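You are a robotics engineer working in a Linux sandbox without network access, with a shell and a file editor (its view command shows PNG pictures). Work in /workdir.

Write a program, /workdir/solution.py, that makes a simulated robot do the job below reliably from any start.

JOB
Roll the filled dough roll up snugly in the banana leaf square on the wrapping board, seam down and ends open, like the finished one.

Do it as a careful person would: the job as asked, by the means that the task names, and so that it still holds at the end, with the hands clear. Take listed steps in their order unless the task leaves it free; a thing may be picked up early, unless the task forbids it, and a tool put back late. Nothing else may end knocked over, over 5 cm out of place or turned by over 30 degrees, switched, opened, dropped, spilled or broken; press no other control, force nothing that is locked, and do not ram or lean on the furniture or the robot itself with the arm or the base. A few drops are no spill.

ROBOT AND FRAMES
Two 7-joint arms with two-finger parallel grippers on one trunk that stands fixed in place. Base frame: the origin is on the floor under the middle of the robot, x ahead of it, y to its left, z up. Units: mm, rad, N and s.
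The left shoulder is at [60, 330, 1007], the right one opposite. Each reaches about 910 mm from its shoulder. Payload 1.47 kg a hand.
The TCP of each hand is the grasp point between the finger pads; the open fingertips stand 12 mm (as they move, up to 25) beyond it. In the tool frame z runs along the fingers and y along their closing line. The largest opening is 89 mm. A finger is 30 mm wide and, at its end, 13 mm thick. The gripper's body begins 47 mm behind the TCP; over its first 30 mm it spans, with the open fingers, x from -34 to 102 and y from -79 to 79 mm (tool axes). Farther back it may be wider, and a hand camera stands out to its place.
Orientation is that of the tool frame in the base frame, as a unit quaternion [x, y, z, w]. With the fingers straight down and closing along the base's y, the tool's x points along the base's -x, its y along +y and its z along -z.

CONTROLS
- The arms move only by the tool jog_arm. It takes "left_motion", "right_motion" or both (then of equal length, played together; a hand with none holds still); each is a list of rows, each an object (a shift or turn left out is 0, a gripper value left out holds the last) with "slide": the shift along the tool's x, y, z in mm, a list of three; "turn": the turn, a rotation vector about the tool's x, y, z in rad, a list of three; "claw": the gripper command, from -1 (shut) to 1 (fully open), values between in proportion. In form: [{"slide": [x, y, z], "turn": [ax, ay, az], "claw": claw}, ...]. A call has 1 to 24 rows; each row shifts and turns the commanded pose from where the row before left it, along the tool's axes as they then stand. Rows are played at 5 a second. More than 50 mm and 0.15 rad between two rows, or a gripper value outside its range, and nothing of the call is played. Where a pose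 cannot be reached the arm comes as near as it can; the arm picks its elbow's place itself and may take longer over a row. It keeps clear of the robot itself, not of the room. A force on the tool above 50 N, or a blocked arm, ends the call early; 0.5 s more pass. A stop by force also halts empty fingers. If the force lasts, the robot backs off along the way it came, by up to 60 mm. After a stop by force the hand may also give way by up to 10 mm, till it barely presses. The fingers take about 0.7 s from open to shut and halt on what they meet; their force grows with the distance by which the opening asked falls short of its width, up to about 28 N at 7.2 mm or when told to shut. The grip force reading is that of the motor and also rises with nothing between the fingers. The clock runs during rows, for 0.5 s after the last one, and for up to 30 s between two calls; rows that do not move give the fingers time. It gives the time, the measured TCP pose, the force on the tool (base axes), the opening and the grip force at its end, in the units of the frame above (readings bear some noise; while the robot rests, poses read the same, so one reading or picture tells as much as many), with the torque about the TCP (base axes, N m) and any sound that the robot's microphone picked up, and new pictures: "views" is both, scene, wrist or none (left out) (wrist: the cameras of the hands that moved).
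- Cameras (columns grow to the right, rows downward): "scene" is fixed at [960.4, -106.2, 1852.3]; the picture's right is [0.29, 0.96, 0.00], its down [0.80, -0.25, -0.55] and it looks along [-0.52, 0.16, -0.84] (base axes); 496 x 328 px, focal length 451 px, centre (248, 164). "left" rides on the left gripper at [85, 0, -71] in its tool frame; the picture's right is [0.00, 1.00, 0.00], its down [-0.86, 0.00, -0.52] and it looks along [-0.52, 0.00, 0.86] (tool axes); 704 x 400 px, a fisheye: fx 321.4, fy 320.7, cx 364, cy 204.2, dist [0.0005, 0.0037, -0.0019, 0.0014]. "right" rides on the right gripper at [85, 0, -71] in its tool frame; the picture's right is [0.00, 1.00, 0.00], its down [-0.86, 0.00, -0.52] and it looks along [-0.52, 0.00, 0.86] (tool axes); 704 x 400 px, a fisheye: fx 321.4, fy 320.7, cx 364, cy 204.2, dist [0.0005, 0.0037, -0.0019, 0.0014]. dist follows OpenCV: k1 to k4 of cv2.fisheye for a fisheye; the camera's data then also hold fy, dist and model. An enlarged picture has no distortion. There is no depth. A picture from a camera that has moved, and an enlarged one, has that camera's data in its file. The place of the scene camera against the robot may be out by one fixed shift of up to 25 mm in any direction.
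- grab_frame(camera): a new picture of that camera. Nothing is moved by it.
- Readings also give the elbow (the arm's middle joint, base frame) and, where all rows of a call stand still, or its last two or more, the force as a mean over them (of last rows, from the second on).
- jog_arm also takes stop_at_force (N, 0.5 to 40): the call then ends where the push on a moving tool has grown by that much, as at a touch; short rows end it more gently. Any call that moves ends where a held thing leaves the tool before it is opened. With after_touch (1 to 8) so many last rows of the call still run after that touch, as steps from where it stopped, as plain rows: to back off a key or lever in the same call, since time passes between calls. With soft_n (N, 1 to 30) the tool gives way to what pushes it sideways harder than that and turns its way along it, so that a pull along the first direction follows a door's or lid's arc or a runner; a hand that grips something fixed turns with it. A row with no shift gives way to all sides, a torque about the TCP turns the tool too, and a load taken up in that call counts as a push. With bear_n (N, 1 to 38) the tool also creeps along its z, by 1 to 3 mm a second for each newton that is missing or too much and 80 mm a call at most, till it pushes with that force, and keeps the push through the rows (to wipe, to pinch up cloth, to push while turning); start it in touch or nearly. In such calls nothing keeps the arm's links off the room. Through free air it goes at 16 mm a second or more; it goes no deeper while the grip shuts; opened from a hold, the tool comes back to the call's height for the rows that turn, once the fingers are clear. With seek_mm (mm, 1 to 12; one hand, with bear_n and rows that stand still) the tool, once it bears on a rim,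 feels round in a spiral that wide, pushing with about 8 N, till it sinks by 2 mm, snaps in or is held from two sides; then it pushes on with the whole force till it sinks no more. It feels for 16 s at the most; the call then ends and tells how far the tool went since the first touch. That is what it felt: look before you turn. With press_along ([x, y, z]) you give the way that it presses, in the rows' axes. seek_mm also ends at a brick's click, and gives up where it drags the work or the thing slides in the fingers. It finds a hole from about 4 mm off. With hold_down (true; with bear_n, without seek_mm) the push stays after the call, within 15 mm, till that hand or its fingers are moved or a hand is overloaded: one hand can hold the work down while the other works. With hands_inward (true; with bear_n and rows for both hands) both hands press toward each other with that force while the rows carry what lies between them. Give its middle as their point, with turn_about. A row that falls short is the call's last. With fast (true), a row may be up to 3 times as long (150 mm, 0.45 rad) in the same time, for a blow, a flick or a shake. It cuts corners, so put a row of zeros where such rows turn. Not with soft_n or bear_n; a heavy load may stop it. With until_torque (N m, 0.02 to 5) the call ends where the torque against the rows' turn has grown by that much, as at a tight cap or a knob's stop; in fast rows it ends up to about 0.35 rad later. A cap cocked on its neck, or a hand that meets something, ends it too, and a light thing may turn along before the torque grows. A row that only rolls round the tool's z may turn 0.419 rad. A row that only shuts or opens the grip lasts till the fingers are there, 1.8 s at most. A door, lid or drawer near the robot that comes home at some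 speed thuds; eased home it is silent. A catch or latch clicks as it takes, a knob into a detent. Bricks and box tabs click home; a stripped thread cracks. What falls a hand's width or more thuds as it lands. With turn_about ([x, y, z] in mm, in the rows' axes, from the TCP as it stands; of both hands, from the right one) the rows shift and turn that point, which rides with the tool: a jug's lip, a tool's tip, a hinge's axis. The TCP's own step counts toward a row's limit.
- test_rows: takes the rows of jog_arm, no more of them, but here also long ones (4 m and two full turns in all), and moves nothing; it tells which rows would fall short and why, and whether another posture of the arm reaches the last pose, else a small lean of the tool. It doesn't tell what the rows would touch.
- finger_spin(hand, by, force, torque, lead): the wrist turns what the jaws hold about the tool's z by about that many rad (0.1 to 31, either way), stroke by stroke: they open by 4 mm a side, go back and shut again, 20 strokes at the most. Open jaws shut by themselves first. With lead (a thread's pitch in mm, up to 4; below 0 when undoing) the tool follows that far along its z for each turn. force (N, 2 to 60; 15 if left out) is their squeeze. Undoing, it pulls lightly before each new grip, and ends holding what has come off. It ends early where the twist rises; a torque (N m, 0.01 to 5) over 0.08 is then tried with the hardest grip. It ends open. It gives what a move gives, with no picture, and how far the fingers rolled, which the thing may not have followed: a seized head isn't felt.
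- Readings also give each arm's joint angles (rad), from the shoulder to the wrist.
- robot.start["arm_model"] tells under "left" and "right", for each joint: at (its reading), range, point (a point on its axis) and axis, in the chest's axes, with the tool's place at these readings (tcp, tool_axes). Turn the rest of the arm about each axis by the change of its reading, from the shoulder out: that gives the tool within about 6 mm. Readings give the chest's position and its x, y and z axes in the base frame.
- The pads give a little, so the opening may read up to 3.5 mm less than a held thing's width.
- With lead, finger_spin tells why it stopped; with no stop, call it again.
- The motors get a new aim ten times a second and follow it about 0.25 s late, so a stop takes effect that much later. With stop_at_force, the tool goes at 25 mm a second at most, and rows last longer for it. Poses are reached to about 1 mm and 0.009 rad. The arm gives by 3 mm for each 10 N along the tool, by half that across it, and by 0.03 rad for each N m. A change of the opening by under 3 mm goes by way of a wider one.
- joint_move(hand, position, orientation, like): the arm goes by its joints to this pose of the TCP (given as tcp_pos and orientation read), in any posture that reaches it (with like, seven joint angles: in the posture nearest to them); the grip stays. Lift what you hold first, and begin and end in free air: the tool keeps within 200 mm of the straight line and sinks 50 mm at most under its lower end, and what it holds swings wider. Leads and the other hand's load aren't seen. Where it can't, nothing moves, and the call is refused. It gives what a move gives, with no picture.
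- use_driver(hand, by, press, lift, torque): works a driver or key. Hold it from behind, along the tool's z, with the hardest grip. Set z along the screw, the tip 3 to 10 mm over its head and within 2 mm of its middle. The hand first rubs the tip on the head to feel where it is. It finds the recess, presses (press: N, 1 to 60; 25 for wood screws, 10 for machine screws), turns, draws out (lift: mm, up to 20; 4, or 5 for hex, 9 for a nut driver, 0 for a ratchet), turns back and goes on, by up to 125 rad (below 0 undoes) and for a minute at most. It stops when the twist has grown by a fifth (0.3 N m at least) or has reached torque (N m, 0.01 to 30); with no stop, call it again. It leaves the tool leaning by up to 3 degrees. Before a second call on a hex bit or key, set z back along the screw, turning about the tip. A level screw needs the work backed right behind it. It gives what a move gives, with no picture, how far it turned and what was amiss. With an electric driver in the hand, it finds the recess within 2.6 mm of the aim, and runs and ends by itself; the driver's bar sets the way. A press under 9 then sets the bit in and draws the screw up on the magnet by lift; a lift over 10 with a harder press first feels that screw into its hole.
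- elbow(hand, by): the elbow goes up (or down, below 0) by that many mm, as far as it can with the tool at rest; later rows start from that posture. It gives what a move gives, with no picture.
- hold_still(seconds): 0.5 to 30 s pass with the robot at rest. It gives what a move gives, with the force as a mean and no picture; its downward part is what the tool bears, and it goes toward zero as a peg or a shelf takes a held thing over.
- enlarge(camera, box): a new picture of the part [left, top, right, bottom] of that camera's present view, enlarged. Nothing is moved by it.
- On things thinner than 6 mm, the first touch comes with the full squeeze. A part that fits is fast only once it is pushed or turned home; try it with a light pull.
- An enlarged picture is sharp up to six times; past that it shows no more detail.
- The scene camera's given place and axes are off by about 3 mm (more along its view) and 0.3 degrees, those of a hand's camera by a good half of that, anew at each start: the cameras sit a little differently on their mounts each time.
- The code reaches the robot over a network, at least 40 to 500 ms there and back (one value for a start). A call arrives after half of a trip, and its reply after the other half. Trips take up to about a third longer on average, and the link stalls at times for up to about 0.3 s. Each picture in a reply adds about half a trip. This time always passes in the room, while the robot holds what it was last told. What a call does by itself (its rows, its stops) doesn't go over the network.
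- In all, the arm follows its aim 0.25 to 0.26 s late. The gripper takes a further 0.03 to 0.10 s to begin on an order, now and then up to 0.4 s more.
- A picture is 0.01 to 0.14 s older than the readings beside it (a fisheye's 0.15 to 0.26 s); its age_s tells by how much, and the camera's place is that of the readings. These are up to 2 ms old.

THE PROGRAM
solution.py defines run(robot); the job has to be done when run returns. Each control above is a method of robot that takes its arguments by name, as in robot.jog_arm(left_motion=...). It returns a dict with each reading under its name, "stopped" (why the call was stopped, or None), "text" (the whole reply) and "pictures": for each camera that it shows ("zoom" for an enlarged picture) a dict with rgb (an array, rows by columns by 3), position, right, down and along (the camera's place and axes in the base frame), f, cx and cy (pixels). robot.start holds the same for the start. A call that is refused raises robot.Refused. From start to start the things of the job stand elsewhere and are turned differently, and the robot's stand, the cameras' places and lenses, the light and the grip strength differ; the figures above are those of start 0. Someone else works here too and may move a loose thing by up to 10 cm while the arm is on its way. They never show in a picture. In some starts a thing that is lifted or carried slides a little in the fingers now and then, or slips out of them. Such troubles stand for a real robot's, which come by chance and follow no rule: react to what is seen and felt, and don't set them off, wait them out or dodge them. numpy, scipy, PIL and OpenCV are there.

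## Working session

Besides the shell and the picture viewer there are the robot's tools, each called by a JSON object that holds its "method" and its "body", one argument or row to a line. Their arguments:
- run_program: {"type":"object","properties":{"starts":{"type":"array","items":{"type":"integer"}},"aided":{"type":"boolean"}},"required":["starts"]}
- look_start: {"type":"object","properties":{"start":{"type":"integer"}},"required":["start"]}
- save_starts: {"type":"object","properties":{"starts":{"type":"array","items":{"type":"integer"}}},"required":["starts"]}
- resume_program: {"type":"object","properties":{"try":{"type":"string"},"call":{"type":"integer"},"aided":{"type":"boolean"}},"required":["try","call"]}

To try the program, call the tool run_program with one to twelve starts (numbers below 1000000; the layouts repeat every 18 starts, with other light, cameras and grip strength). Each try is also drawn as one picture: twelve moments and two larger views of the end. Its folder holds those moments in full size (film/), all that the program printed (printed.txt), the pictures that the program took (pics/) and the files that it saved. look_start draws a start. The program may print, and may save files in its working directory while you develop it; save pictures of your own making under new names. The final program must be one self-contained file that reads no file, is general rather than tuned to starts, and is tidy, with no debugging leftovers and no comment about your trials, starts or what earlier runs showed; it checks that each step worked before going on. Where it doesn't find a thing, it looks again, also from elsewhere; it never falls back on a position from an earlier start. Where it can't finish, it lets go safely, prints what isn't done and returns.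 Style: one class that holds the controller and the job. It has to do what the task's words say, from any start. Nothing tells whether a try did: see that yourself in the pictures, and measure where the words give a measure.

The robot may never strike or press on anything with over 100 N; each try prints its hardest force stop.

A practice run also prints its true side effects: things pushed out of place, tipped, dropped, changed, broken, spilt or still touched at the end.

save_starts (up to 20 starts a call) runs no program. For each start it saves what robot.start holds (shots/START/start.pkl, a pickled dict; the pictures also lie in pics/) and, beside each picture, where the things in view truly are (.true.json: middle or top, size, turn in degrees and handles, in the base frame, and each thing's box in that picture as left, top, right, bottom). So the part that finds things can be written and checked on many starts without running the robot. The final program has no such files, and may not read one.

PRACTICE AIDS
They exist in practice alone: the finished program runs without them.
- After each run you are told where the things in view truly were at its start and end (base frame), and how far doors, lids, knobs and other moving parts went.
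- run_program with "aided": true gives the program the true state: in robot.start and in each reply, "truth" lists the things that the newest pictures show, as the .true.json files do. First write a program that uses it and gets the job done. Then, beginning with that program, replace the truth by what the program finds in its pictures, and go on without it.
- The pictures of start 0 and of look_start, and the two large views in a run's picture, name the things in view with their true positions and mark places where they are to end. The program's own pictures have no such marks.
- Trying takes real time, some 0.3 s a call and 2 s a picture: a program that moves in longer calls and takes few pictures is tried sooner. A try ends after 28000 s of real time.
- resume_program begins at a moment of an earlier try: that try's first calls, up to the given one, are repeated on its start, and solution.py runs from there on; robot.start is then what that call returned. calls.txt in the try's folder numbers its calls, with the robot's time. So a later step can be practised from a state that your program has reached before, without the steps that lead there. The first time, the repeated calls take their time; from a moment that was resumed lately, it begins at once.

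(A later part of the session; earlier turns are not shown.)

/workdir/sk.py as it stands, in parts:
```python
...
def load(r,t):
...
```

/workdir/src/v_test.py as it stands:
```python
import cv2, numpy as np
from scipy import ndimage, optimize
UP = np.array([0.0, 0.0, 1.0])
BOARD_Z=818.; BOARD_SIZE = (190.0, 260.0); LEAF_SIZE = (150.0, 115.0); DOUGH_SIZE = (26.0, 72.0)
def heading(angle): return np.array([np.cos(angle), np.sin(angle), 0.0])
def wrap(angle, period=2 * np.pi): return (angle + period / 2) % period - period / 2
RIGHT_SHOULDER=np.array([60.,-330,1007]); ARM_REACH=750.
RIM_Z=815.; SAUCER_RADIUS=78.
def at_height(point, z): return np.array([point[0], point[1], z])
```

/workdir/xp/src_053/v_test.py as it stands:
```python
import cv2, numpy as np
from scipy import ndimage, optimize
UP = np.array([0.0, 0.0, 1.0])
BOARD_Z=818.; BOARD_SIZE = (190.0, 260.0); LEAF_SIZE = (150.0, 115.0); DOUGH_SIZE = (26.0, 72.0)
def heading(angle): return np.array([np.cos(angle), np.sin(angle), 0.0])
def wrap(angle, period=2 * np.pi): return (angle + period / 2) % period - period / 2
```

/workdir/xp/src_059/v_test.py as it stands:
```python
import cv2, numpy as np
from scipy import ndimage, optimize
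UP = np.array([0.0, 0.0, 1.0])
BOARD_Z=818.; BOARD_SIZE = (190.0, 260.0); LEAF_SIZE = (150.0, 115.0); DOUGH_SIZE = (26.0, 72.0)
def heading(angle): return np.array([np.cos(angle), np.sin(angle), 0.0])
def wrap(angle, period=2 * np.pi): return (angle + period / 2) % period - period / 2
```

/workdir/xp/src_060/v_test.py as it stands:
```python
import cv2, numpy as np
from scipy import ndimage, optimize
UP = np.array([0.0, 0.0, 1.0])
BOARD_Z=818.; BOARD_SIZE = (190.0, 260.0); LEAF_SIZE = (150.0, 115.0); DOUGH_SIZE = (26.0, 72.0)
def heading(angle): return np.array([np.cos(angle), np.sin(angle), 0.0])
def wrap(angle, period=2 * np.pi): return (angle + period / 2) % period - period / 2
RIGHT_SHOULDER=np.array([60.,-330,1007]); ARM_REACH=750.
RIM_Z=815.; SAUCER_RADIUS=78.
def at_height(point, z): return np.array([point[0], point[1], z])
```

```bash
cd /workdir; cat src/d_job.py
```

```text
    # ------------------------------------------------------------------ laying out

    def holding(self):
        return (self.last["right_grip_width"] > self.grip + 1.0
                and self.last["right_gripper_force"] > 2.5)

    def carry(self, path, **options):
        """Moves with something in the right hand; tells whether it is still there."""
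        for goal in path:
            stopped = self.move("right", [goal], carrying=True, **options)
            if not self.holding():
                return False
            if stopped:
                raise Setback("the right hand was stopped: %s" % stopped)
        return True

    def easy_spin(self, angle):
        """Of the two headings of a closing line, the one that suits the right wrist."""
        return nearest(angle, self.yaw - np.radians(50))

    def clear_of_rim(self, centre, spin, picture):
        """Nudges a dough off the saucer's rim, where a finger has no room; tells if it had to."""
        sides = grid(centre - UP * 5, spin, [-36, 36], np.arange(-15, 16))
        blue = is_blue(colours_at(picture, sides)).mean(1) > 0.5
        if abs(centre[2] - DOUGH_MIDDLE - SAUCER_Z) > 1 or blue[0] == blue[1]:
            return False
        inward = 26 * heading(spin) * (1 if blue[1] else -1)
        self.go("right", self.upright(centre + UP * 16, spin, 44), step=20, settle=True)
        self.go("right", self.upright(centre + UP * 4, spin, 44)
                + self.upright(centre + UP * 4 + inward, spin, 44), step=4)
        self.go("right", self.upright(centre + UP * 40 + 0.8 * inward, spin, 44), step=12)
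        return True

    def choose_hold(self, centre, spin, picture):
        """Place, spin and opening of a hold that keeps the fingers off the saucer's rim."""
        def rim_below(hold):
            place, angle, grip = hold
            out = grip / 2 + np.arange(5, 25)
            fingers = grid(at_height(place, RIM_Z), angle, np.r_[-out, out], np.arange(-17, 18))
            return round(is_blue(colours_at(picture, fingers)).mean(), 2)

        if centre[2] - DOUGH_MIDDLE > COUNTER_Z + 1:
            return centre, spin, GRIP
        holds = [(centre + shift * heading(spin + np.pi / 2), spin, GRIP) for shift in (0, -12, 12)]
        holds += [(centre + shift * heading(spin), self.easy_spin(spin + np.pi / 2), END_GRIP)
                  for shift in (0, -3, 3)]
        return min(holds, key=rim_below)

    def pick_dough(self):
        centre, spin, picture = self.locate_dough()
        if self.clear_of_rim(centre, spin, picture):
            centre, spin, picture = self.locate_dough()
        centre, spin, self.grip = self.choose_hold(centre, spin, picture)
        wide = self.grip + 18
        self.go("right", self.upright(centre + UP * 40, spin, wide), wait=0)
        self.go("right", self.upright(centre + UP * 16, spin, wide), step=20, settle=True)
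        tips = centre - UP * 3
        if self.move("right", self.upright(tips, spin, wide), step=2, stop_at_force=2):
            tips[2] = self.pose("right")[0][2] - tip_reach(wide) + 1.5
        self.move("right", self.upright(tips, spin, self.grip + 8)
                  + self.upright(tips, spin, self.grip), wait=2)
        lifted = self.upright(at_height(centre, BOARD_Z + 40), spin, self.grip)
        return self.holding() and self.carry(lifted, step=15)

    def over_place(self, height, slack=0):
        """Path to the dough's place on the leaf, with the fingers opened by `slack`."""
        edge, angle = self.leaf
        spin = self.easy_spin(angle + (np.pi / 2 if self.grip == END_GRIP else 0))
        return self.upright(edge + SHORT_FLAP * heading(angle) + UP * height, spin,
                            self.grip + slack)

    def lay_dough(self):
        """Brings the dough to its place on the leaf; tells whether it got there in the hand."""
        for _ in range(3):
            before = self.leaf[0]
            if not self.carry(self.over_place(40), step=25):
                return False
            self.see_leaf(self.picture())
            if np.linalg.norm(self.leaf[0] - before) < 10:
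                break
        if not self.carry(self.over_place(16), step=10):
            return False
        self.move("right", self.over_place(8), step=3)     # pressed on the leaf, it would shift it
        self.go("right", self.over_place(8, 14), wait=2)
        self.go("right", self.over_place(45, 14), step=15)
        return True

    def fetch_dough(self):
        if not (self.pick_dough() and self.lay_dough()):
            print("The dough is not in the hand; looking for it again.")
            position, axes = self.pose("right")
            self.go("right", [(position + UP * rise, axes, self.grip + 20) for rise in (0, 50)],
                    step=20)
            self.dough = None
        self.grip = GRIP

    def slide_leaf(self, edge_u, flap):
        """Two fingertips draw the leaf square to the board, with its near edge at edge_u.

        They press beside the dough, which lies `flap` from that edge.
        """
        edge, angle = self.leaf
        least = 15 - min(edge_u, self.local(edge)[0])
        reach = next(reach for reach in (20, 40, 60, 96, 130)
                     if reach > least and abs(reach - flap) > 33)
        start = edge + reach * heading(angle)
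        goal = self.point(reach + edge_u, np.clip(self.local(edge)[1], -15, 15), 0)
        self.go("right", self.upright(start + UP * 45, angle - np.pi / 2, 60), step=30)
        self.go("right", self.upright(start + UP * 6, self.spin, 60), step=15, settle=True)
        if not self.move("right", self.upright(start - UP * 5, self.spin, 60), step=1,
                         stop_at_force=2):
            raise Setback("the fingertips did not find the board")
        goal[2] = self.pose("right")[0][2] - tip_reach(60)
        self.go("right", self.upright(goal, self.yaw - np.pi / 2, 60), step=4, turn=0.05,
                bear_n=2.5)
        self.go("right", self.upright(goal + UP * 45, self.spin, 60), step=10)
        self.leaf = (at_height(goal, BOARD_Z) - reach * heading(self.yaw), self.yaw)

    def lay_out(self):
        """Ends with the dough across the overhanging leaf; gives the dough's u."""
        for _ in range(14):
            dough = self.survey()
            edge, angle = self.leaf
            edge_u, edge_v, _ = self.local(edge)
            askew = np.degrees(abs(angle - self.yaw))
            overhangs = edge_u < -5
            slack = 1.0 if overhangs else 0.0
            flap, in_place = np.inf, False
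            if dough:
                offset = dough[0] - edge
                flap, aside = offset @ heading(angle), offset @ heading(angle + np.pi / 2)
                skew = np.degrees(wrap(dough[1] - angle, np.pi))
                in_place = (abs(flap - SHORT_FLAP) < 2 + slack and abs(aside) < 4 + slack
                            and abs(skew) < 3 + slack)
            if edge_u > 38 or abs(edge_v) > 45 or askew > 15 or overhangs and not in_place:
                self.slide_leaf(20, flap)
            elif not in_place:
                self.fetch_dough()
            elif abs(edge_u + OVERHANG) > 3 or abs(edge_v) > 30 or askew > 1.5:
                self.slide_leaf(-OVERHANG, flap)
            else:
                self.origin = self.point(0, self.local(dough[0])[1], 0)
                return self.local(dough[0])[0]
        raise Setback("the dough and the leaf could not be laid out")

    # ------------------------------------------------------------------ rolling
    # In these steps c is the u of the dough's middle.

    def scoop(self, width):
        """Puts the near finger under the overhanging flap and lifts it over the board's edge."""
        self.go("right", [self.finger(NEAR, -35, 60, 40, width),
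                          self.finger(NEAR, -33, 10, 55, width)], step=20)
        self.go("right", [self.finger(NEAR, -31, -8.5, 55, width)], step=6, settle=True)
        self.trace(NEAR, [(-31, -8.5, 55, width), (-6, -8.5, 55, width), (-4, 7, 55, width)])

    def half_turn(self, u, z):
        """Path that turns the right hand, and what it holds, round on the spot."""
        self.turned = True
        return self.upright(self.point(u, 0, z), self.yaw - np.pi, GRIP)

    def raise_short_flap(self, c):
        """Holds the short flap against the dough and turns both; gives the dough's new u."""
        self.scoop(70)
        self.trace(NEAR, [(-4, 7, 55, 70), (c - 21, 9, 55, 70), (c - 17, 6.5, 30, 60),
                          (c - 15, 5, 0, 45), (c - 13.5, 5, 0, 27), (c - 11, 5, 0, 22.5)])
        if not self.holding():
            raise Setback("the fingers missed the dough")
        goal = LEAF_SIZE[0] - SHORT_FLAP - OVERHANG
        held = (self.carry([self.finger(MIDDLE, c, 7, 0, GRIP),
                            self.finger(MIDDLE, goal - 20, 7, 0, GRIP)], step=8)
                and self.carry(self.half_turn(goal - 20, 7))
                and self.carry([self.finger(MIDDLE, goal, 7, 0, GRIP)], step=6))
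        if not held:
            raise Setback("the dough slipped from the fingers")
        self.move("right", [self.finger(MIDDLE, goal, 5, 0, GRIP)])
        return goal

    def fold_short_flap(self, c):
        """Lays the short flap over the dough, for the left hand to keep; gives the dough's u."""
        self.go("right", self.stroke(FAR, [(c + 11, 5, 0, GRIP), (c + 15, 5, 0, 40),
                                           (c + 17, 6, 0, 70)]))
        c = self.dough_on_leaf(c)
        self.go("right", self.stroke(FAR, [(c + 18, 6, 0, 70), (c + 19, 17, 0, 70)]), wait=0)
        self.aside = ASIDE
        self.go("right", [self.finger(FAR, c + 19, 19, 0, 70)], step=4, wait=0)
        self.trace(FAR, [(c + 19, 19, 0, 70), (c + 13, 25, 0, 70), (c + 3, 24, 0, 70),
                         (c - 5, 22, 0, 70)])
        self.bring_left(c + 10)
        self.lower_left(c + 10, 19, 20)
        self.go("right", [self.finger(FAR, c - 4, 60, 0, 70)], step=10, wait=2)
        if self.leaf_share(self.picture(), (c - 2, c + 10), (-32, 0), 22) < 0.3:
            raise Setback("the short flap does not lie on the dough")
        return c

    def lower_left(self, u, v, z):
        """Lowers the left fingertips onto the leaf, to keep it down without pressing."""
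        self.go("left", [self.left_finger(u, v, 45)], step=15, settle=True)
        self.go("left", [self.left_finger(u, v, z + 4)], step=5)
        self.go("left", [self.left_finger(u, v, z)], step=1.5, settle=True)

    def roll_long_flap(self, c):
        """Brings the long flap down on the short one from above, and takes the left hand out."""
        self.aside = 0.0
        self.go("right", [self.finger(NEAR, -35, 90, 10, 80)])
        if not self.can_reach("right", [self.finger(NEAR, -33, 10, 55, 80),
                                        self.finger(NEAR, -31, -8.5, 55, 80)]):
            position, axes, _ = self.finger(NEAR, 0, 0, 40, 80)
            self.swing("right", [(position + self.direction(*way), axes, 80) for way in WRIST_WAYS],
                       WRIST_OVER)
        self.scoop(80)
        self.trace(NEAR, [(-4, 7, 55, 80), (c - 50, 9, 55, 80), (c - 43, 22, 45, 80),
                          (c - 32, 32, 35, 80), (c - 20, 36, 25, 80), (c - 11, 32, 20, 80),
                          (c - 6, 23, 18, 80)])
        lefts = np.linspace((c + 10, 19, 20), (c + 12, 64, 21), 7)[1:]
        rights = np.linspace((c - 6, 23, 18, 80), (c - 5, 22.5, 15, 80), 7)[1:]
        self.together([self.left_finger(*left) for left in lefts],
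                      [self.finger(NEAR, *right) for right in rights])
        self.go("left", [self.left_finger(c + 25, 95, 50)], step=20)

    def draw_tight(self, c):
        """Strokes the long flap over the top and leaves the left hand keeping it there."""
        self.trace(NEAR, [(c - 5, 22.5, 15, 80), (c + 8, 22, 15, 80), (c + 13, 20, 15, 80)])
        picture = self.picture()
        if (self.leaf_share(picture, (0, c - 35), (-55, -20), 0) > 0.2
                or self.leaf_share(picture, (c + 15, c + 30), (-50, -20), 12) < 0.5):
            raise Setback("the long flap has not come over the dough")
        self.go("left", [self.left_finger(c, 80, 60)], step=20, wait=0)
        self.lower_left(c, 27, 19.5)

    def grip_roll(self, c):
        """While the left hand keeps the top down, the right one draws the leaf round and grips.

        The fingers close leaning and then come upright, which winds the slack out of the roll.
        """
        self.go("right", [self.finger(NEAR, c + 7, 45, 15, 80),
                          self.finger(NEAR, c - 33, 36, 22, 58)], step=10)
        self.go("right", [self.finger(NEAR, c - 33, 12, 22, 58)], step=6, settle=True)
        closed = (c - 16.5, 6, 22, 33)
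        self.move("right", self.stroke(NEAR, [(c - 33, 12, 22, 58), (c - 32, 6, 22, 58),
                                              (c - 24, 6, 22, 45), closed, closed]))
        self.move("right", self.stroke(NEAR, [closed, (c - 16.5, 6, 0, 33)], pace=2))
        for widths in ((27, GRIP), (40, 40, 40, 33, 27, GRIP), (46, 46, 46, 36, 29, GRIP)):
            self.move("right", [self.finger(MIDDLE, c, 6, 0, width) for width in widths], wait=2)
            if self.holding() and self.last["right_grip_width"] > GRIP + 3:
                break      # any narrower, and the dough has tipped inside the leaf
        if not self.holding():
            raise Setback("the fingers missed the roll")
        self.go("left", [self.left_finger(c, 30, 24), self.left_finger(c, 130, 100)], step=45,
                wait=0)

    def set_on_seam(self, c):
        """The board's edge sweeps the free end under the roll, which is then set down on it."""
        for places, step in ((((c, 45), (-50, 45), (-48, 8)), 25), (((-29, 8), (-14, 12)), 6),
                             (((15, 9), (SEAM_U - 3, 8), (SEAM_U, 6.5)), 9)):
            path = [self.finger(MIDDLE, u, z, 0, GRIP) for u, z in places]
            if not self.carry(path, step=step, wait=0):
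                raise Setback("the roll slipped from the fingers")
        self.last = self.robot.hold_still(seconds=15)       # the leaf takes a set
        self.go("right", [self.finger(MIDDLE, SEAM_U, 6.5, 0, width) for width in (30, 46)], wait=2)
        self.go("right", [self.finger(MIDDLE, SEAM_U, 70, 0, 46)], step=12)

    def seam_holds(self):
        """Tells whether the free end has stayed under the roll."""
        near, far = self.see_roll()
        if near < SEAM_U - 34:
            raise Setback("the roll has come open")
        return far - near < 42 or far < SEAM_U + 21

    def press_flat(self):
        """Smooths down the hump that the grip has left in the top of the roll."""
        c = SEAM_U - 1.5
        self.go("right", [self.finger(MIDDLE, c, 45, 0, 6)], step=10, settle=True)
        self.move("right", [self.finger(MIDDLE, c, 21.5, 0, 6)], step=1.5, wait=0,
                  stop_at_force=1.5)
        self.last = self.robot.hold_still(seconds=25)
        self.go("right", [self.finger(MIDDLE, c, 70, 0, 6), self.finger(MIDDLE, c, 70, 0, 60)],
                step=8)
        self.last = self.robot.hold_still(seconds=5)

    def close_roll(self, c):
        """Turns the free end under, and does so again if it springs out."""
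        for _ in range(3):
            self.grip_roll(c)
            self.set_on_seam(c)
            if self.seam_holds():
                self.press_flat()
                if self.seam_holds():
                    return
            print("The free end has sprung out; turning it under again.")
            c = SEAM_U - 1
            self.lower_left(c, 27, 19.5)
        raise Setback("the free end does not stay under the roll")

    def bring_left(self, u):
        self.go("left", [self.pose("left") + (0,)])
        self.swing("left", [self.left_finger(u, v, z) for v, z in LEFT_WAYS], LEFT_POSTURE)
        self.left_at_work = True
        self.go("left", [self.left_finger(u, 130, 100)], step=25, wait=0)

    def rest_left(self):
        if self.left_at_work:
            u = self.local(self.pose("left")[0])[0]
            self.go("left", [self.left_finger(u, 130, 100)], step=20)
            self.swing("left", [(LEFT_REST, self.rest_axes, 0)], self.rest_posture)
            self.left_at_work = False

    # ------------------------------------------------------------------ the job

    def hover(self):
        """Brings the right arm over the leaf, in the posture that the work begins from."""
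        places = [self.leaf_middle() - back * heading(self.yaw) + UP * z for back, z in HOVER_WAYS]
        self.swing("right", [self.upright(place, self.yaw, 89)[-1] for place in places],
                   RIGHT_POSTURE)

    def get_ready(self):
        self.go("left", [(LEFT_REST, self.rest_axes, None)])
        self.rest_posture = self.last["left_joint angles"]
        self.find_leaf()
        self.hover()
        self.calibrate()

    def roll_up(self):
        c = self.lay_out()
        c = self.raise_short_flap(c)
        c = self.fold_short_flap(c)
        self.roll_long_flap(c)
        self.draw_tight(c)
        self.close_roll(c + 1)
        self.rest_left()

    def let_go(self):
        """Puts down what the right hand holds and takes both hands clear."""
        if self.holding():
            position, axes = self.pose("right")
            u, v, z = self.local(position)
            if z > 15 + tip_reach(GRIP):
                self.move("right", [(self.point(50, 0, z), axes, GRIP)], step=15)
            position, axes = self.pose("right")
            self.move("right", [(at_height(position, BOARD_Z + 5.5 + tip_reach(GRIP)), axes, GRIP)],
                      step=3, stop_at_force=3)
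        width = max(self.last["right_grip_width"], 46)
        position, axes = self.pose("right")
        self.move("right", [(position, axes, width)], wait=3)
        self.move("right", [(position + UP * 60, axes, width)], step=8)
        self.rest_left()
        self.move("right", [(at_height(position, BOARD_Z + 170), axes, width)], step=25)

    def work(self):
        trouble = None
        for attempt in range(3):
            try:
                if attempt:
                    print("Beginning anew: %s." % trouble)
                if self.origin is None:
                    self.get_ready()
                else:
                    self.hover()
                self.roll_up()
                position, axes = self.pose("right")
                self.move("right", [(position + UP * 100, axes, None)])
                print("The roll lies closed on the board, seam down.")
                return
            except (Setback, self.robot.Refused) as setback:
                trouble = setback
                self.let_go()
        print("The dough is not rolled up in the leaf: %s." % trouble)


def run(robot):
    LeafRoller(robot).work()
```

```bash
cd /workdir; cat src/c_vision.py; cat src/x_dev.py src/x_exp.py src/x_var.py; cat pv.py; ls runs | tail -15
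```

```text
    # ------------------------------------------------------------------ looking

    def picture(self, hand="right"):
        picture = dict(self.robot.grab_frame(camera=hand)["pictures"][hand])
        if hand == "right":
            picture["position"] = picture["position"] + self.pose(hand)[1] @ self.camera_error
        return picture

    def look_from(self, tips, spin, width=89):
        """A picture from that place, or from as near to it as the arm gets."""
        stopped = self.move("right", self.upright(np.array(tips, float), spin, width), wait=2)
        if stopped not in (None, "out of reach"):
            raise Setback("the right hand was stopped: %s" % stopped)
        return self.picture()

    def wide_views(self):
        """Pictures of the whole counter: from where the hand is, then from other places."""
        here = self.pose("right")[0]
        yield self.look_from(at_height(here, max(here[2], 1050)), self.spin)
        for place in LOOKOUTS:
            yield self.look_from(place, self.spin)

    def find_leaf(self):
        """Finds the leaf roughly, and the dough too if the same picture shows it."""
        for picture in self.wide_views():
            score, centre, angle = search(picture, leaf_score, AHEAD, 450, 4)
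            if score > 0.45:
                away = centre - RIGHT_SHOULDER
                if self.yaw is None:
                    self.yaw = nearest(angle, np.arctan2(away[1], away[0]))
                angle = nearest(angle, self.yaw)
                self.leaf = (centre - LEAF_SIZE[0] / 2 * heading(angle), angle)
                self.see_dough(picture, AHEAD, 520)
                return
        raise Setback("the leaf is not to be seen")

    def leaf_middle(self):
        edge, angle = self.leaf
        return edge + LEAF_SIZE[0] / 2 * heading(angle)

    def see_leaf(self, picture):
        """Measures the leaf near its last place; tells whether it is there."""
        score, centre, angle = search(picture, leaf_score, self.leaf_middle(), 150, 3)
        if score < 0.4:
            return False
        centre, angle, size = fit_edges(picture, greenness, centre, nearest(angle, self.yaw),
                                        LEAF_SIZE, 10)
        self.leaf = (centre - (size[0] / 2 + LEAF_RIM) * heading(angle), angle)
        return True

    def see_board(self, picture):
        score, centre, angle = search(picture, board_score, self.leaf_middle(), 150, 4)
        if score < 0.25:
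            return False
        centre, self.yaw, _ = fit_edges(picture, warmth, centre, nearest(angle, self.yaw),
                                        BOARD_SIZE, 10)
        self.origin = centre - BOARD_SIZE[0] / 2 * heading(self.yaw)
        return True

    def level_under(self, picture, centre, angle):
        """The height of what the dough lies on: the board, the saucer or the counter."""
        if self.origin is not None:
            u, v, _ = self.local(centre)
            if 0 < u < BOARD_SIZE[0] and abs(v) < BOARD_SIZE[1] / 2:
                return BOARD_Z
        beside = grid(centre, angle, [-19, 19], np.arange(-15, 16))
        return SAUCER_Z if is_blue(colours_at(picture, beside)).mean() > 0.55 else COUNTER_Z

    def see_dough(self, picture, around, reach):
        """The dough's middle and the heading across it, or None if it isn't within reach."""
        score, centre, angle = search(picture, dough_score, at_height(around, BOARD_Z), reach,
                                      2 if reach < 200 else 3)
        if score < 0.6:
            return None
        ray = centre - picture["position"]
        height = self.level_under(picture, centre, angle) + DOUGH_MIDDLE
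        centre = centre + ray * (height - centre[2]) / ray[2]
        self.dough, angle, _ = fit_edges(picture, whiteness, centre, angle, DOUGH_SIZE, 6)
        return self.dough, angle

    def survey(self):
        """Measures board and leaf from above; gives the dough's pose if it lies near them."""
        self.turned, self.aside = False, 0.0
        for _ in range(5):
            above = self.leaf_middle() - 15 * heading(self.yaw) + UP * 100
            picture = self.look_from(above, self.yaw)
            before = self.leaf_middle()
            if not (self.see_leaf(picture) and self.see_board(picture)):
                self.find_leaf()
            elif np.linalg.norm(self.leaf_middle() - before) < 25:
                return self.see_dough(picture, self.leaf_middle(), 130)
        raise Setback("the leaf and the board are not to be seen")

    def calibrate(self):
        """Sees the leaf from two opposite sides; the camera is off by half the difference."""
        for _ in range(3):
            above = self.leaf_middle() + UP * 100
            sightings = [self.leaf_middle() for spin in (self.yaw - np.pi, self.yaw)
                         if self.see_leaf(self.look_from(above, spin))]
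            if len(sightings) == 2 and np.linalg.norm(sightings[0] - sightings[1]) < 10:
                self.camera_error = self.pose("right")[1].T @ (sightings[0] - sightings[1]) / 2
                return

    def locate_dough(self):
        """Two close looks that agree give the dough's middle, a spin for it and a picture."""
        views = self.wide_views()
        while True:
            if self.dough is not None:
                above = at_height(self.dough, BOARD_Z + 70)
                seen = self.see_dough(self.look_from(above, self.spin, 70), above, 130)
                if seen:
                    above = at_height(self.dough, BOARD_Z + 70)
                    picture = self.look_from(above, self.easy_spin(seen[1]), 70)
                    seen = self.see_dough(picture, above, 20)
                if seen:
                    return seen[0], nearest(seen[1], self.spin), picture
            self.dough = None
            picture = next(views, None)
            if picture is None:
                raise Setback("the dough is not to be seen")
            self.see_dough(picture, AHEAD, 520)

    def dough_on_leaf(self, u):
        """The u of the dough, which lies open near the given u, the long flap overhanging."""
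        picture = self.picture()
        centre, angle, size = fit_edges(picture, greenness, self.point(30 - OVERHANG, 0, 0),
                                        self.yaw, (60, LEAF_SIZE[1]), 10)
        edge_u = self.local(centre)[0] - size[0] / 2 - LEAF_RIM
        if abs(angle - self.yaw) > np.radians(8) or abs(edge_u + OVERHANG) > 10:
            raise Setback("the leaf has not turned with the dough")
        centre, _, size = fit_edges(picture, bareness, self.point(u, 0, DOUGH_MIDDLE), self.yaw,
                                    DOUGH_SIZE, 9)
        if not 20 < size[0] < 32:
            raise Setback("the dough does not lie where it was put down")
        return self.local(centre)[0]

    def leaf_share(self, picture, us, vs, z):
        """How much of a level patch of the board's frame shows leaf."""
        colours = colours_at(picture, grid(self.point(0, 0, z), self.yaw, np.arange(*us),
                                           np.arange(*vs)))
        return (is_green(colours) & is_shown(colours)).sum() / max(is_shown(colours).sum(), 1)

    def see_roll(self):
        """The u of the near and of the far side of the rolled leaf, where it is widest."""
        us = np.arange(-40.0, BOARD_SIZE[0])
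        points = grid(self.point(0, 0, 12), self.yaw, us, np.arange(-40.0, 41.0))
        green = ndimage.binary_opening(is_green(colours_at(self.picture(), points)),
                                       np.ones((3, 3)))
        if not green.any(0).all():
            raise Setback("the roll does not lie where it was put down")
        return us[green.any(1)][[0, -1]]



import pickle, sys
from PIL import Image
class Dev(LeafRoller):
    k=0; side=False; T={}
    def picture(self,hand='right'):
        r=self.robot.grab_frame(camera=hand); self.T={t['name']:t for t in r.get('truth') or []}
        p=dict(r['pictures'][hand])
        if hand=='right': p['position']=p['position']+self.pose(hand)[1]@self.camera_error
        tag=self.tag or sys._getframe(1).f_code.co_name
        tag={'fold_short_flap':'overh','draw_tight':'let'}.get(tag,tag)
        if tag=='look_from': tag=sys._getframe(2).f_code.co_name.strip('<>')
        pickle.dump(dict(pic=p,truth=self.T,origin=self.origin,yaw=self.yaw,tcp=self.pose('right'),c=self.c),open('k%02d_%s.pkl'%(self.k,tag),'wb')); self.k+=1; self.tag=None
        return p
    tag=None; c=None
    def holding(self):
        h=super().holding()
        if not h and sys._getframe(1).f_code.co_name!='let_go': print('   hold?',h,self.last['right_grip_width'],self.last['right_gripper_force'],str(self.last['stopped'])[:60],'t',self.last['clock'])
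        return h
    def play(self,hand,path,**k):
        r=super().play(hand,path,**k)
        if r and 'stop_at_force' not in k: print('   STOP t%d'%self.last['clock'],r[:70],sys._getframe(2).f_code.co_name,sys._getframe(3).f_code.co_name)
        if r=='out of reach': print('   REACH',hand,(self.pose(hand)[0]-path[-1][0]).round(),self.last[hand+'_joint angles'],sys._getframe(2).f_code.co_name)
        return r
    def state(self):
        t=self.T.get('banana leaf square'); d=self.T.get('filled dough roll'); s=''
        if t: s+=' '.join('(%.0f %.0f %.0f)'%tuple(p) for p in sorted([self.local(c) for c in t['corners']],key=lambda p:(p[1]>0,p[0])))+' top %d'%(t['top_z']-818)
        if d: s+=' D %s y%d t%d'%(self.local(d['centre']).round(1),np.degrees(wrap(np.radians(d['yaw']+90)-self.yaw,np.pi)).round(),d['tilt'])
        return s
    def note(self,tag,hand='right',quiet=False):
        self.tag=tag; self.picture(hand)
        if not quiet: print('%-6s t%3d'%(tag,self.last['clock']),self.state(),flush=True)
    def calibrate(self):
        super().calibrate(); print('cal',self.camera_error.round(1))
    def survey(self):
        r=super().survey(); b=self.T.get('wrapping board'); d=self.T.get('filled dough roll')
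        if r:
            e,a=self.leaf; o=r[0]-e
            print('survey edge',self.local(e)[:2].round(1),'%.1f flap %.1f v %.1f skew %.1f'%(np.degrees(a-self.yaw),o@heading(a),o@heading(a+np.pi/2),np.degrees(wrap(r[1]-a,np.pi))),'err',(self.local(b['centre'])[0]-95).round(1) if b else '',(self.local(r[0])-self.local(d['centre']))[:2].round(1) if d else '')
        return r
    def clear_of_rim(self,*a):
        r=super().clear_of_rim(*a)
        if r: print('nudged')
        return r
    def choose_hold(self,c,s,p):
        r=super().choose_hold(c,s,p)
        if r[2]>30 or np.linalg.norm(r[0]-c)>1: print('hold',(r[0]-c).round(),r[2])
        return r
    def grip_roll(self,c): super().grip_roll(c); print('   w',self.last['right_grip_width'],self.last['right_gripper_force']); self.note('grip')
    def fold_short_flap(self,c):
        r=super().fold_short_flap(c); self.c=r; print('overh t%d c %.1f'%(self.last['clock'],r),self.state()); return r
    def swing(self,hand,goals,posture):
        for i,g in enumerate(goals):
            try: return super().swing(hand,[g],posture)
            except Setback as e:
                if hand=='right': print('   refused',i,sys._getframe(1).f_code.co_name,e)
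        raise Setback('no way '+hand)
    def roll_long_flap(self,c):
        super().roll_long_flap(c); self.note('left2','left',True); self.note('down',quiet=True)
    def lower_left(self,u,v,z):
        if sys._getframe(1).f_code.co_name=='close_roll' and self.side: self.unwatch(); self.bring_left(u)
        super().lower_left(u,v,z)
    def see_roll(self):
        if not self.side and self.left_at_work: self.watch(); self.left_at_work=False
        r=super().see_roll(); print('roll t%d %d..%d'%(self.last['clock'],*r),self.state())
        if self.side: self.snap('roll',r.mean()+3)
        return r
    def unwatch(self):
        p,R=self.pose('left'); self.go('left',[(p+UP*110,R,0)]); self.side=False; self.swing("left", [(LEFT_REST, self.rest_axes, 0)], self.rest_posture)
    def bring_left(self,u):
        if self.side: self.unwatch()
        super().bring_left(u)
    def watch(self):
        R=tool_axes(self.direction(0,-np.cos(.6),-np.sin(.6)),self.direction(1,0,0)); p=self.point(60,290,30)-R@np.array([85,0,-71.])
        try:
            self.swing('left',[(p+UP*100,R,0)],(0.134,-0.492,0.185,2.883,-1.185,-0.487,-2.215)); self.go('left',[(p,R,89)],step=25,wait=3); self.side=True
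            self.eye=self.robot.grab_frame(camera='left')['pictures']['left']
        except Exception as e: print('no side view',e)
    def snap(self,tag,u=85,z=22,rad=55):
        cam=self.eye; d=self.point(u,0,z)-cam['position']; x,y,zz=d@cam['right'],d@cam['down'],d@cam['along']; r=np.hypot(x,y)+1e-9; t=np.arctan2(r,zz)
        px,py=cam['cx']+cam['f']*t*x/r,cam['cy']+cam['f']*t*y/r; R=rad*cam['f']/np.linalg.norm(d)
        pic=self.robot.enlarge(camera='left',box=[int(px-R),int(py-.7*R),int(px+R),int(py+.7*R)])['pictures']['zoom']
        Image.fromarray(np.ascontiguousarray(pic['rgb'][::-1,::-1])).save('s%02d_%s.png'%(self.k,tag))
STARTS={0: [399.4, 233.8, 1108.1], 1: [400.5, 231.6, 1058.7], 2: [380.4, 92.9, 1138.3], 3: [369.1, 131.0, 1133.1], 4: [345.4, 184.3, 1109.8], 5: [370.3, 126.8, 1095.7], 6: [361.0, 151.5, 1101.9], 7: [428.5, 174.2, 1067.5], 8: [362.5, 148.1, 1140.3], 9: [446.1, 123.9, 1044.5], 10: [381.2, 90.5, 1134.7], 11: [434.0, 160.7, 1054.6], 12: [495.8, 269.7, 1041.8], 13: [381.4, 88.7, 1091.1], 14: [400.2, 232.7, 1100.0], 15: [457.8, 68.3, 1135.2], 16: [411.8, 211.2, 1043.3], 17: [332.7, 206.5, 1148.4]}
def run(robot):
    n=min(STARTS,key=lambda k:np.linalg.norm(np.array(STARTS[k])-robot.start['left_tcp_pos'])); n=n if np.linalg.norm(np.array(STARTS[n])-robot.start['left_tcp_pos'])<2 else -1; globals().update(VARIANTS.get(n,VARIANTS[-1])); print('variant',VARIANTS.get(n,VARIANTS[-1]))
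    Dev(robot).work()
class Dev(Dev):
    def draw_tight(self, c):
        path=[]
        for s in np.linspace(0,1,8)[1:]:
            self.aside=SIDE*s; u=c-5+18*s; z=np.interp(u-c,[-5,8,13],[22.5,22,20])
            p,R,w=self.finger(NEAR,u,z,15,80); Q=Rotation.from_rotvec(UP*np.radians(YAW)*s).as_matrix(); t=self.point(u,self.aside,z)
            path.append((t+Q@(p-t),Q@R,w))
        self.go('right',path,wait=2); self.aside=0.
        self.note('left3','left',True); self.note('let')
        self.go("left", [self.left_finger(c, 80, 60)], step=20, wait=0)
        self.lower_left(c-DRAG, 27, 19.5+.5*(DRAG>0))
        if DRAG: self.go('left',[self.left_finger(c+1,27,19.5)],step=2); self.note('drag')
    def dough_on_leaf(self,u):
        if globals().get('ABORT') and not getattr(self,'ab',0): self.ab=1; raise Setback('trial')
        return super().dough_on_leaf(u)
    def seam_holds(self):
        r=super().seam_holds()
        if globals().get('AGAIN') and not getattr(self,'ag',0): self.ag=1; return False
        return r
    def survey(self): return LeafRoller.survey(self)
F1=dict(SIDE=-8,YAW=0,DRAG=0); F2=dict(SIDE=0,YAW=0,DRAG=8); F3=dict(SIDE=-4,YAW=-12,DRAG=0)
VARIANTS={0:F1,6:F1,10:F1,17:dict(F1,ABORT=1), 12:F2,15:F2,5:F2,3:dict(F2,AGAIN=1), 4:F3,11:F3,9:F3,2:F3,-1:F1}
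import pickle,glob,numpy as np,cv2,sys
from PIL import Image,ImageDraw
exec(open('src/v_test.py').read()+open('src/a2_pictures.py').read())
rs=sum([sorted(glob.glob('runs/'+p)) for p in sys.argv[1].split(',')],[]); tags=sys.argv[2].split(','); W,H=260,160
per=1600//(W*len(tags)); N=Image.new('RGB',(W*len(tags)*per,H*-(-len(rs)//per)))
for n,r in enumerate(rs):
  for k,t in enumerate(tags):
    f=sorted(glob.glob(r+'/[ks]*_%s*.p[kn][lg]'%t)); f=[x for x in f if ('png' in x)==(t=='roll')]
    if not f: continue
    if t=='roll': i=Image.open(f[-1]).convert('RGB'); i=i.crop((int(i.width*.15),int(i.height*.35),int(i.width*.85),int(i.height*.85))); i=i.resize((W,H))
    else:
        d=pickle.load(open(f[0],'rb')); e=heading(d['yaw']); g=heading(d['yaw']+np.pi/2); c=d['c'] or 73
        if t.startswith('left'): P=d['origin']+57*g+(c+np.linspace(55,-30,W))[None,:,None]*e+np.linspace(40,-12,H)[:,None,None]*UP; im=colours_at(d['pic'],P)
        elif t=='see_roll': im=d['pic']['rgb'][60:300,170:560]*1.
        elif t=='overh': im=d['pic']['rgb'][90:300,200:540]*1.
        else: im=d['pic']['rgb'][60:290,220:594]*1.
        im=np.clip(255*(im/255*1.25)**.75,0,255).astype('u1'); i=Image.fromarray(im).resize((W,H),Image.LANCZOS)
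    ImageDraw.Draw(i).text((3,3),r[5:]+' '+t,fill=(255,0,255)); N.paste(i,((n%per*len(tags)+k)*W,n//per*H))
N.save('m.png')
062_start4
062_start5
062_start6
063_start0
063_start10
063_start11
063_start12
063_start15
063_start17
063_start2
063_start3
063_start4
063_start5
063_start6
063_start9
```

```bash
cd /workdir; python3 pv.py '063*' overh,left3,let,grip,see_roll,roll
```

```text
(no output)
```

View /workdir/m.png

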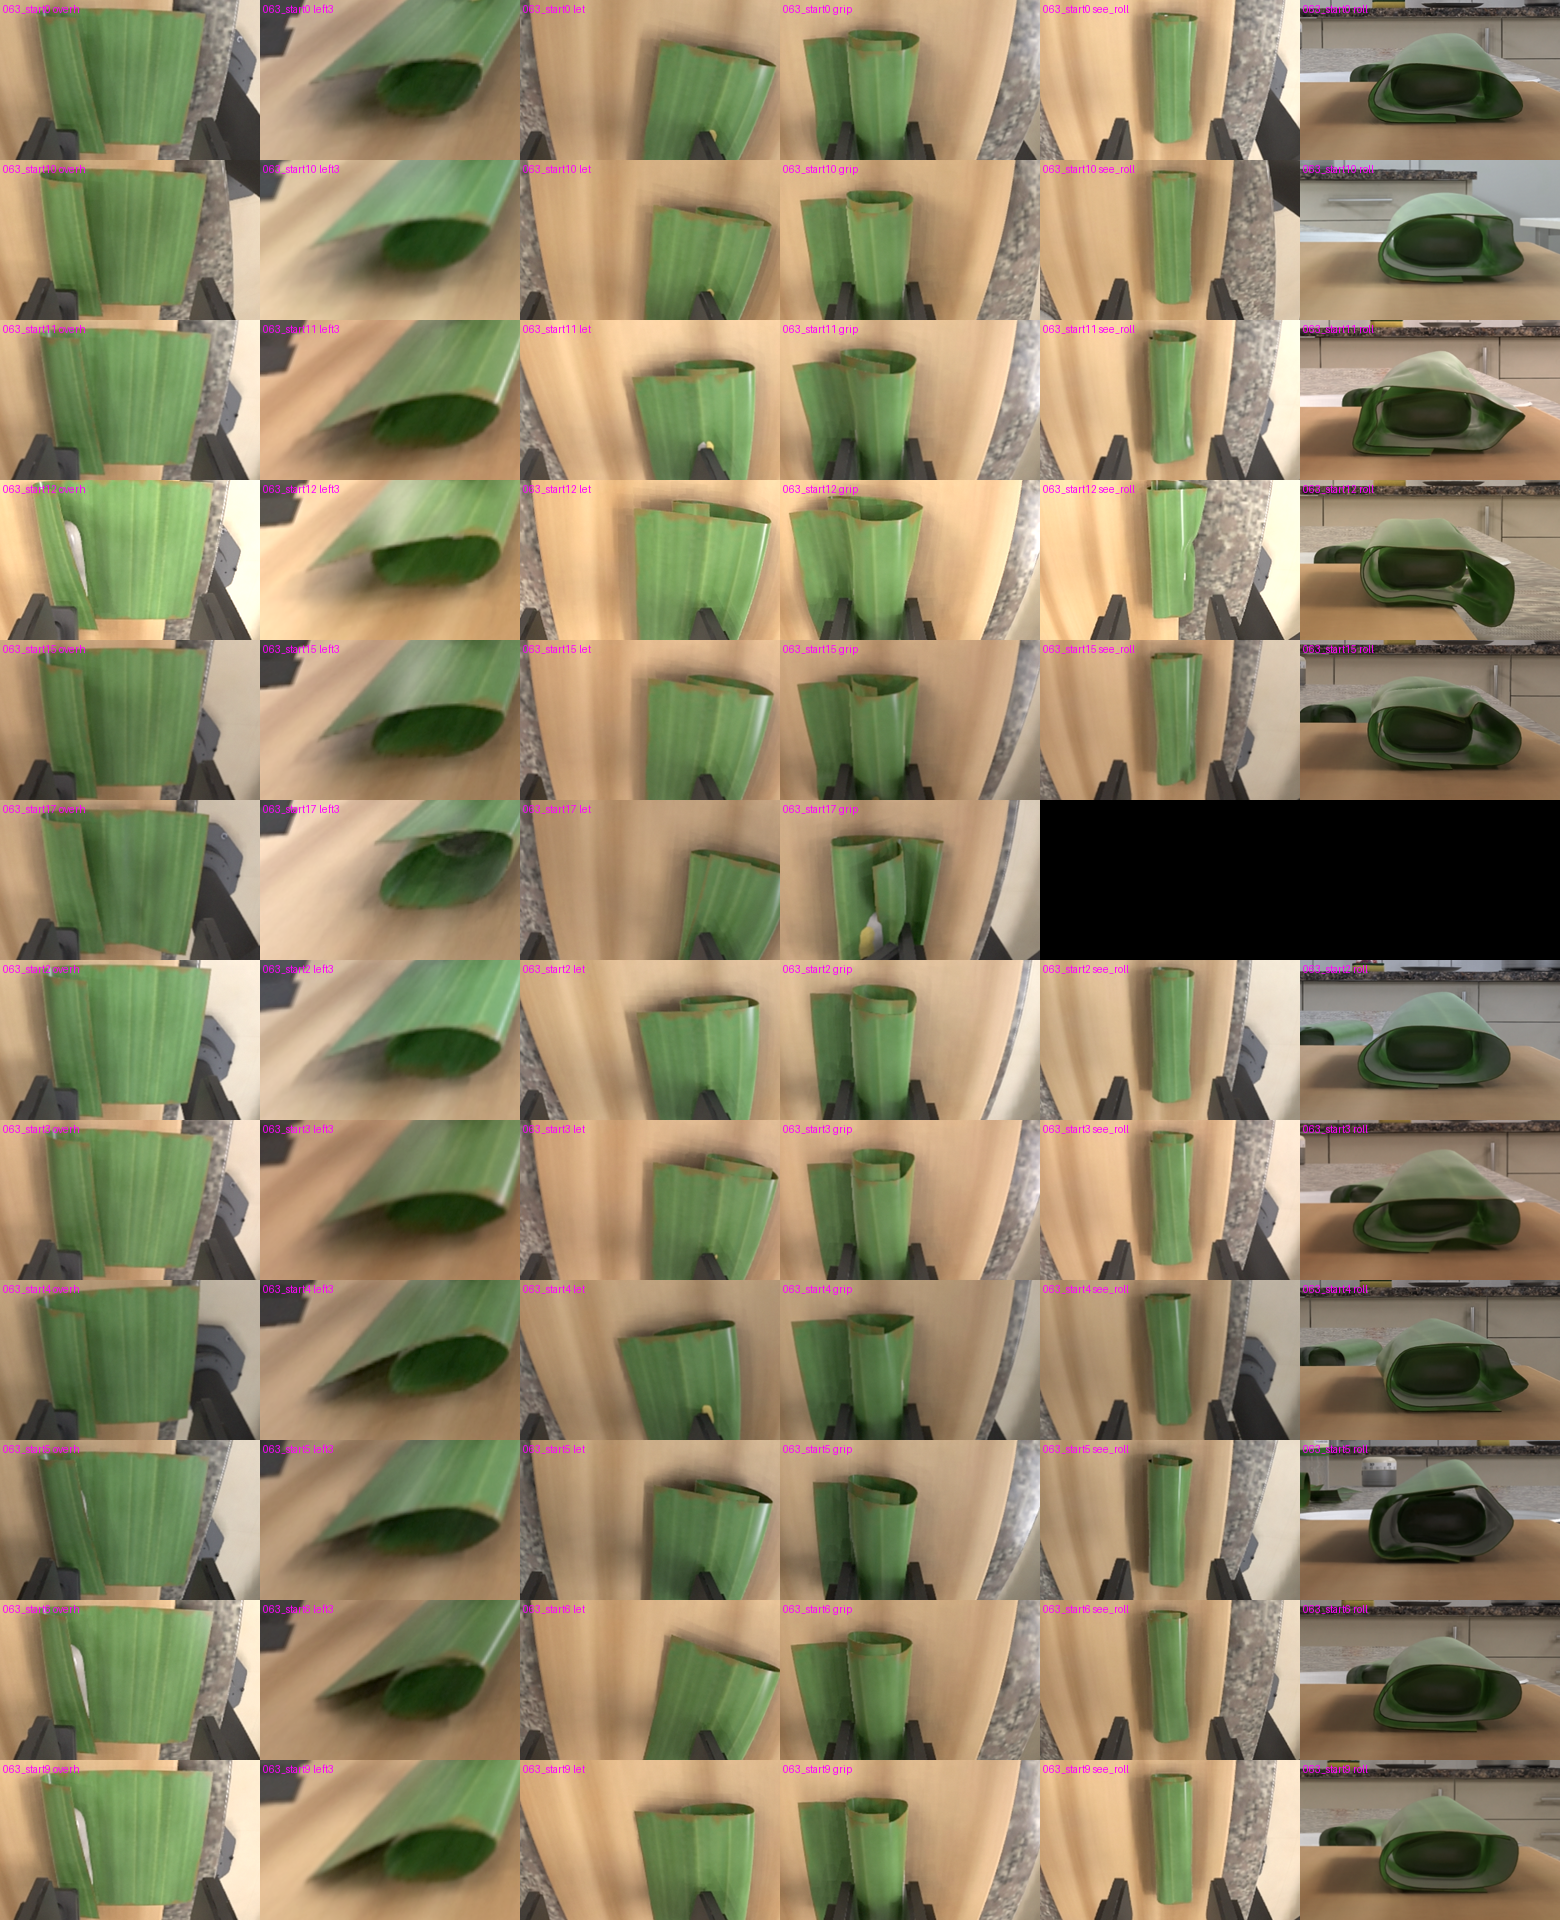

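```bash
cd /workdir; ls runs/063_start12 runs/063_start12/film; cat runs/063_start12/printed.txt; tail -40 runs/063_start12/calls.txt | cut -c1-260
```

```text
runs/063_start12:
calls.txt
film
film.png
k00_wide_views.pkl
k01_calibrate.pkl
k02_calibrate.pkl
k03_survey.pkl
k04_locate_dough.pkl
k05_locate_dough.pkl
k06_survey.pkl
k07_wide_views.pkl
k08_wide_views.pkl
k09_wide_views.pkl
k10_locate_dough.pkl
k11_locate_dough.pkl
k12_lay_dough.pkl
k13_survey.pkl
k14_locate_dough.pkl
k15_locate_dough.pkl
k16_survey.pkl
k17_survey.pkl
k18_dough_on_leaf.pkl
k19_overh.pkl
k20_left2.pkl
k21_down.pkl
k22_left3.pkl
k23_let.pkl
k24_drag.pkl
k25_grip.pkl
k26_see_roll.pkl
k27_see_roll.pkl
pics
printed.txt
s27_roll.png
s28_roll.png
solution.py

runs/063_start12/film:
00_0s.png
01_22s.png
02_42s.png
03_67s.png
04_86s.png
05_105s.png
06_129s.png
07_157s.png
08_186s.png
09_233s.png
10_284s.png
11_337s.png
variant {'SIDE': 0, 'YAW': 0, 'DRAG': 8}
cal [-3.2  1.5  0. ]
   hold? False 22.1 0.0 None t 42.1
The dough is not in the hand; looking for it again.
   STOP t112 stopped in row 4 (right hand): the held thing left the tool; the comma carry pick_dough
   hold? False 21.7 0.1 stopped in row 4 (right hand): the held thing left the tool; t 112.6
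   hold? False 21.7 0.1 stopped in row 4 (right hand): the held thing left the tool; t 112.6
The dough is not in the hand; looking for it again.
overh t195 c 75.3 (-21 -62 -2) (90 -63 11) (-19 54 -1) (91 52 6) top 33 D [76.6 -1.7  9. ] y1 t3
let    t224 (58 -63 10) (123 -58 12) (53 52 11) (117 56 9) top 22 D [76.6 -1.7  9. ] y1 t3
drag   t235 (58 -63 10) (124 -59 12) (53 52 10) (117 56 9) top 23 D [76.6 -1.7  9. ] y1 t3
   w 26.1 12.0
grip   t256 (58 -62 10) (119 -59 1) (57 51 4) (112 55 11) top 27 D [76.6 -3.1 10. ] y-1 t19
roll t292 29..65 (24 -62 7) (63 -68 15) (29 49 4) (68 53 11) top 24 D [50.3 -4.5 10. ] y0 t8
roll t334 28..65 (24 -62 7) (63 -68 15) (29 49 4) (67 52 11) top 24 D [50.3 -4.5 10. ] y0 t8
The roll lies closed on the board, seam down.
126 228.2 s jog_arm
127 229.3 s jog_arm
128 231.2 s jog_arm
129 232.7 s jog_arm
130 233.8 s jog_arm
131 235.7 s jog_arm
132 235.9 s grab_frame
133 238.7 s jog_arm
134 240.6 s jog_arm
135 241.8 s jog_arm
136 250.7 s jog_arm
137 253.2 s jog_arm
138 255.0 s jog_arm
139 256.5 s jog_arm
140 256.8 s grab_frame
141 258.1 s jog_arm
142 260.1 s jog_arm
143 261.2 s jog_arm
144 262.7 s jog_arm
145 264.0 s jog_arm
146 265.5 s jog_arm
147 267.2 s jog_arm
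148 268.1 s jog_arm
149 283.8 s hold_still
150 285.3 s jog_arm
151 287.4 s jog_arm
152 289.5 s joint_move
153 292.7 s jog_arm
154 292.9 s grab_frame
155 293.2 s grab_frame
156 293.5 s enlarge
157 295.4 s jog_arm
158 296.5 s jog_arm
159 300.4 s jog_arm
160 326.1 s hold_still
161 328.7 s jog_arm
162 334.4 s hold_still
163 334.6 s grab_frame
164 334.9 s enlarge
165 336.9 s jog_arm
```

```bash
cd /workdir; cat > fb.py <<'E'
import pickle,glob,numpy as np,sys
for f in sorted(glob.glob('runs/063_start12/k*.pkl')):
    d=pickle.load(open(f,'rb')); b=d['truth'].get('wrapping board')
    print(f[-24:], b and (np.round(b['centre'],1), b.get('yaw')))
E
python3 fb.py; python3 -c "
from PIL import Image
ims=[Image.open('runs/063_start12/film/'+n) for n in ('08_186s.png','09_233s.png','10_284s.png','11_337s.png')]
w,h=ims[0].size; print(w,h)
N=Image.new('RGB',(2*w,2*h))
for i,m in enumerate(ims): N.paste(m,(i%2*w,i//2*h))
N.save('m.png')"; ls runs/063_start12/pics | tail
```

```text
art12/k00_wide_views.pkl (array([592., -61., 809.]), -43.0)
tart12/k01_calibrate.pkl (array([592., -61., 809.]), -43.0)
tart12/k02_calibrate.pkl (array([592., -61., 809.]), -43.0)
3_start12/k03_survey.pkl (array([592., -61., 809.]), -43.0)
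t12/k04_locate_dough.pkl (array([592., -61., 809.]), -43.0)
t12/k05_locate_dough.pkl (array([592., -61., 809.]), -43.0)
3_start12/k06_survey.pkl (array([592., -61., 809.]), -43.0)
art12/k07_wide_views.pkl (array([592., -61., 809.]), -43.0)
art12/k08_wide_views.pkl (array([592., -61., 809.]), -43.0)
art12/k09_wide_views.pkl (array([592., -61., 809.]), -43.0)
t12/k10_locate_dough.pkl (array([592., -61., 809.]), -43.0)
t12/k11_locate_dough.pkl (array([592., -61., 809.]), -43.0)
tart12/k12_lay_dough.pkl (array([592., -61., 809.]), -43.0)
3_start12/k13_survey.pkl (array([592., -61., 809.]), -43.0)
t12/k14_locate_dough.pkl (array([592., -61., 809.]), -43.0)
t12/k15_locate_dough.pkl (array([592., -61., 809.]), -43.0)
3_start12/k16_survey.pkl (array([592., -61., 809.]), -43.0)
3_start12/k17_survey.pkl (array([592., -61., 809.]), -43.0)
12/k18_dough_on_leaf.pkl (array([592., -61., 809.]), -43.0)
63_start12/k19_overh.pkl (array([592., -61., 809.]), -43.0)
63_start12/k20_left2.pkl (array([592., -61., 809.]), -43.0)
063_start12/k21_down.pkl (array([592., -61., 809.]), -43.0)
63_start12/k22_left3.pkl (array([592., -61., 809.]), -43.0)
/063_start12/k23_let.pkl (array([592., -61., 809.]), -43.0)
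063_start12/k24_drag.pkl (array([592., -61., 809.]), -43.0)
063_start12/k25_grip.pkl (array([592., -61., 809.]), -43.0)
start12/k26_see_roll.pkl (array([620., -29., 809.]), -42.0)
start12/k27_see_roll.pkl (array([620., -29., 809.]), -42.0)
640 400
186_left.json
186_left.png
187_right.json
187_right.png
188_zoom.json
188_zoom.png
197_right.json
197_right.png
198_zoom.json
198_zoom.png
```

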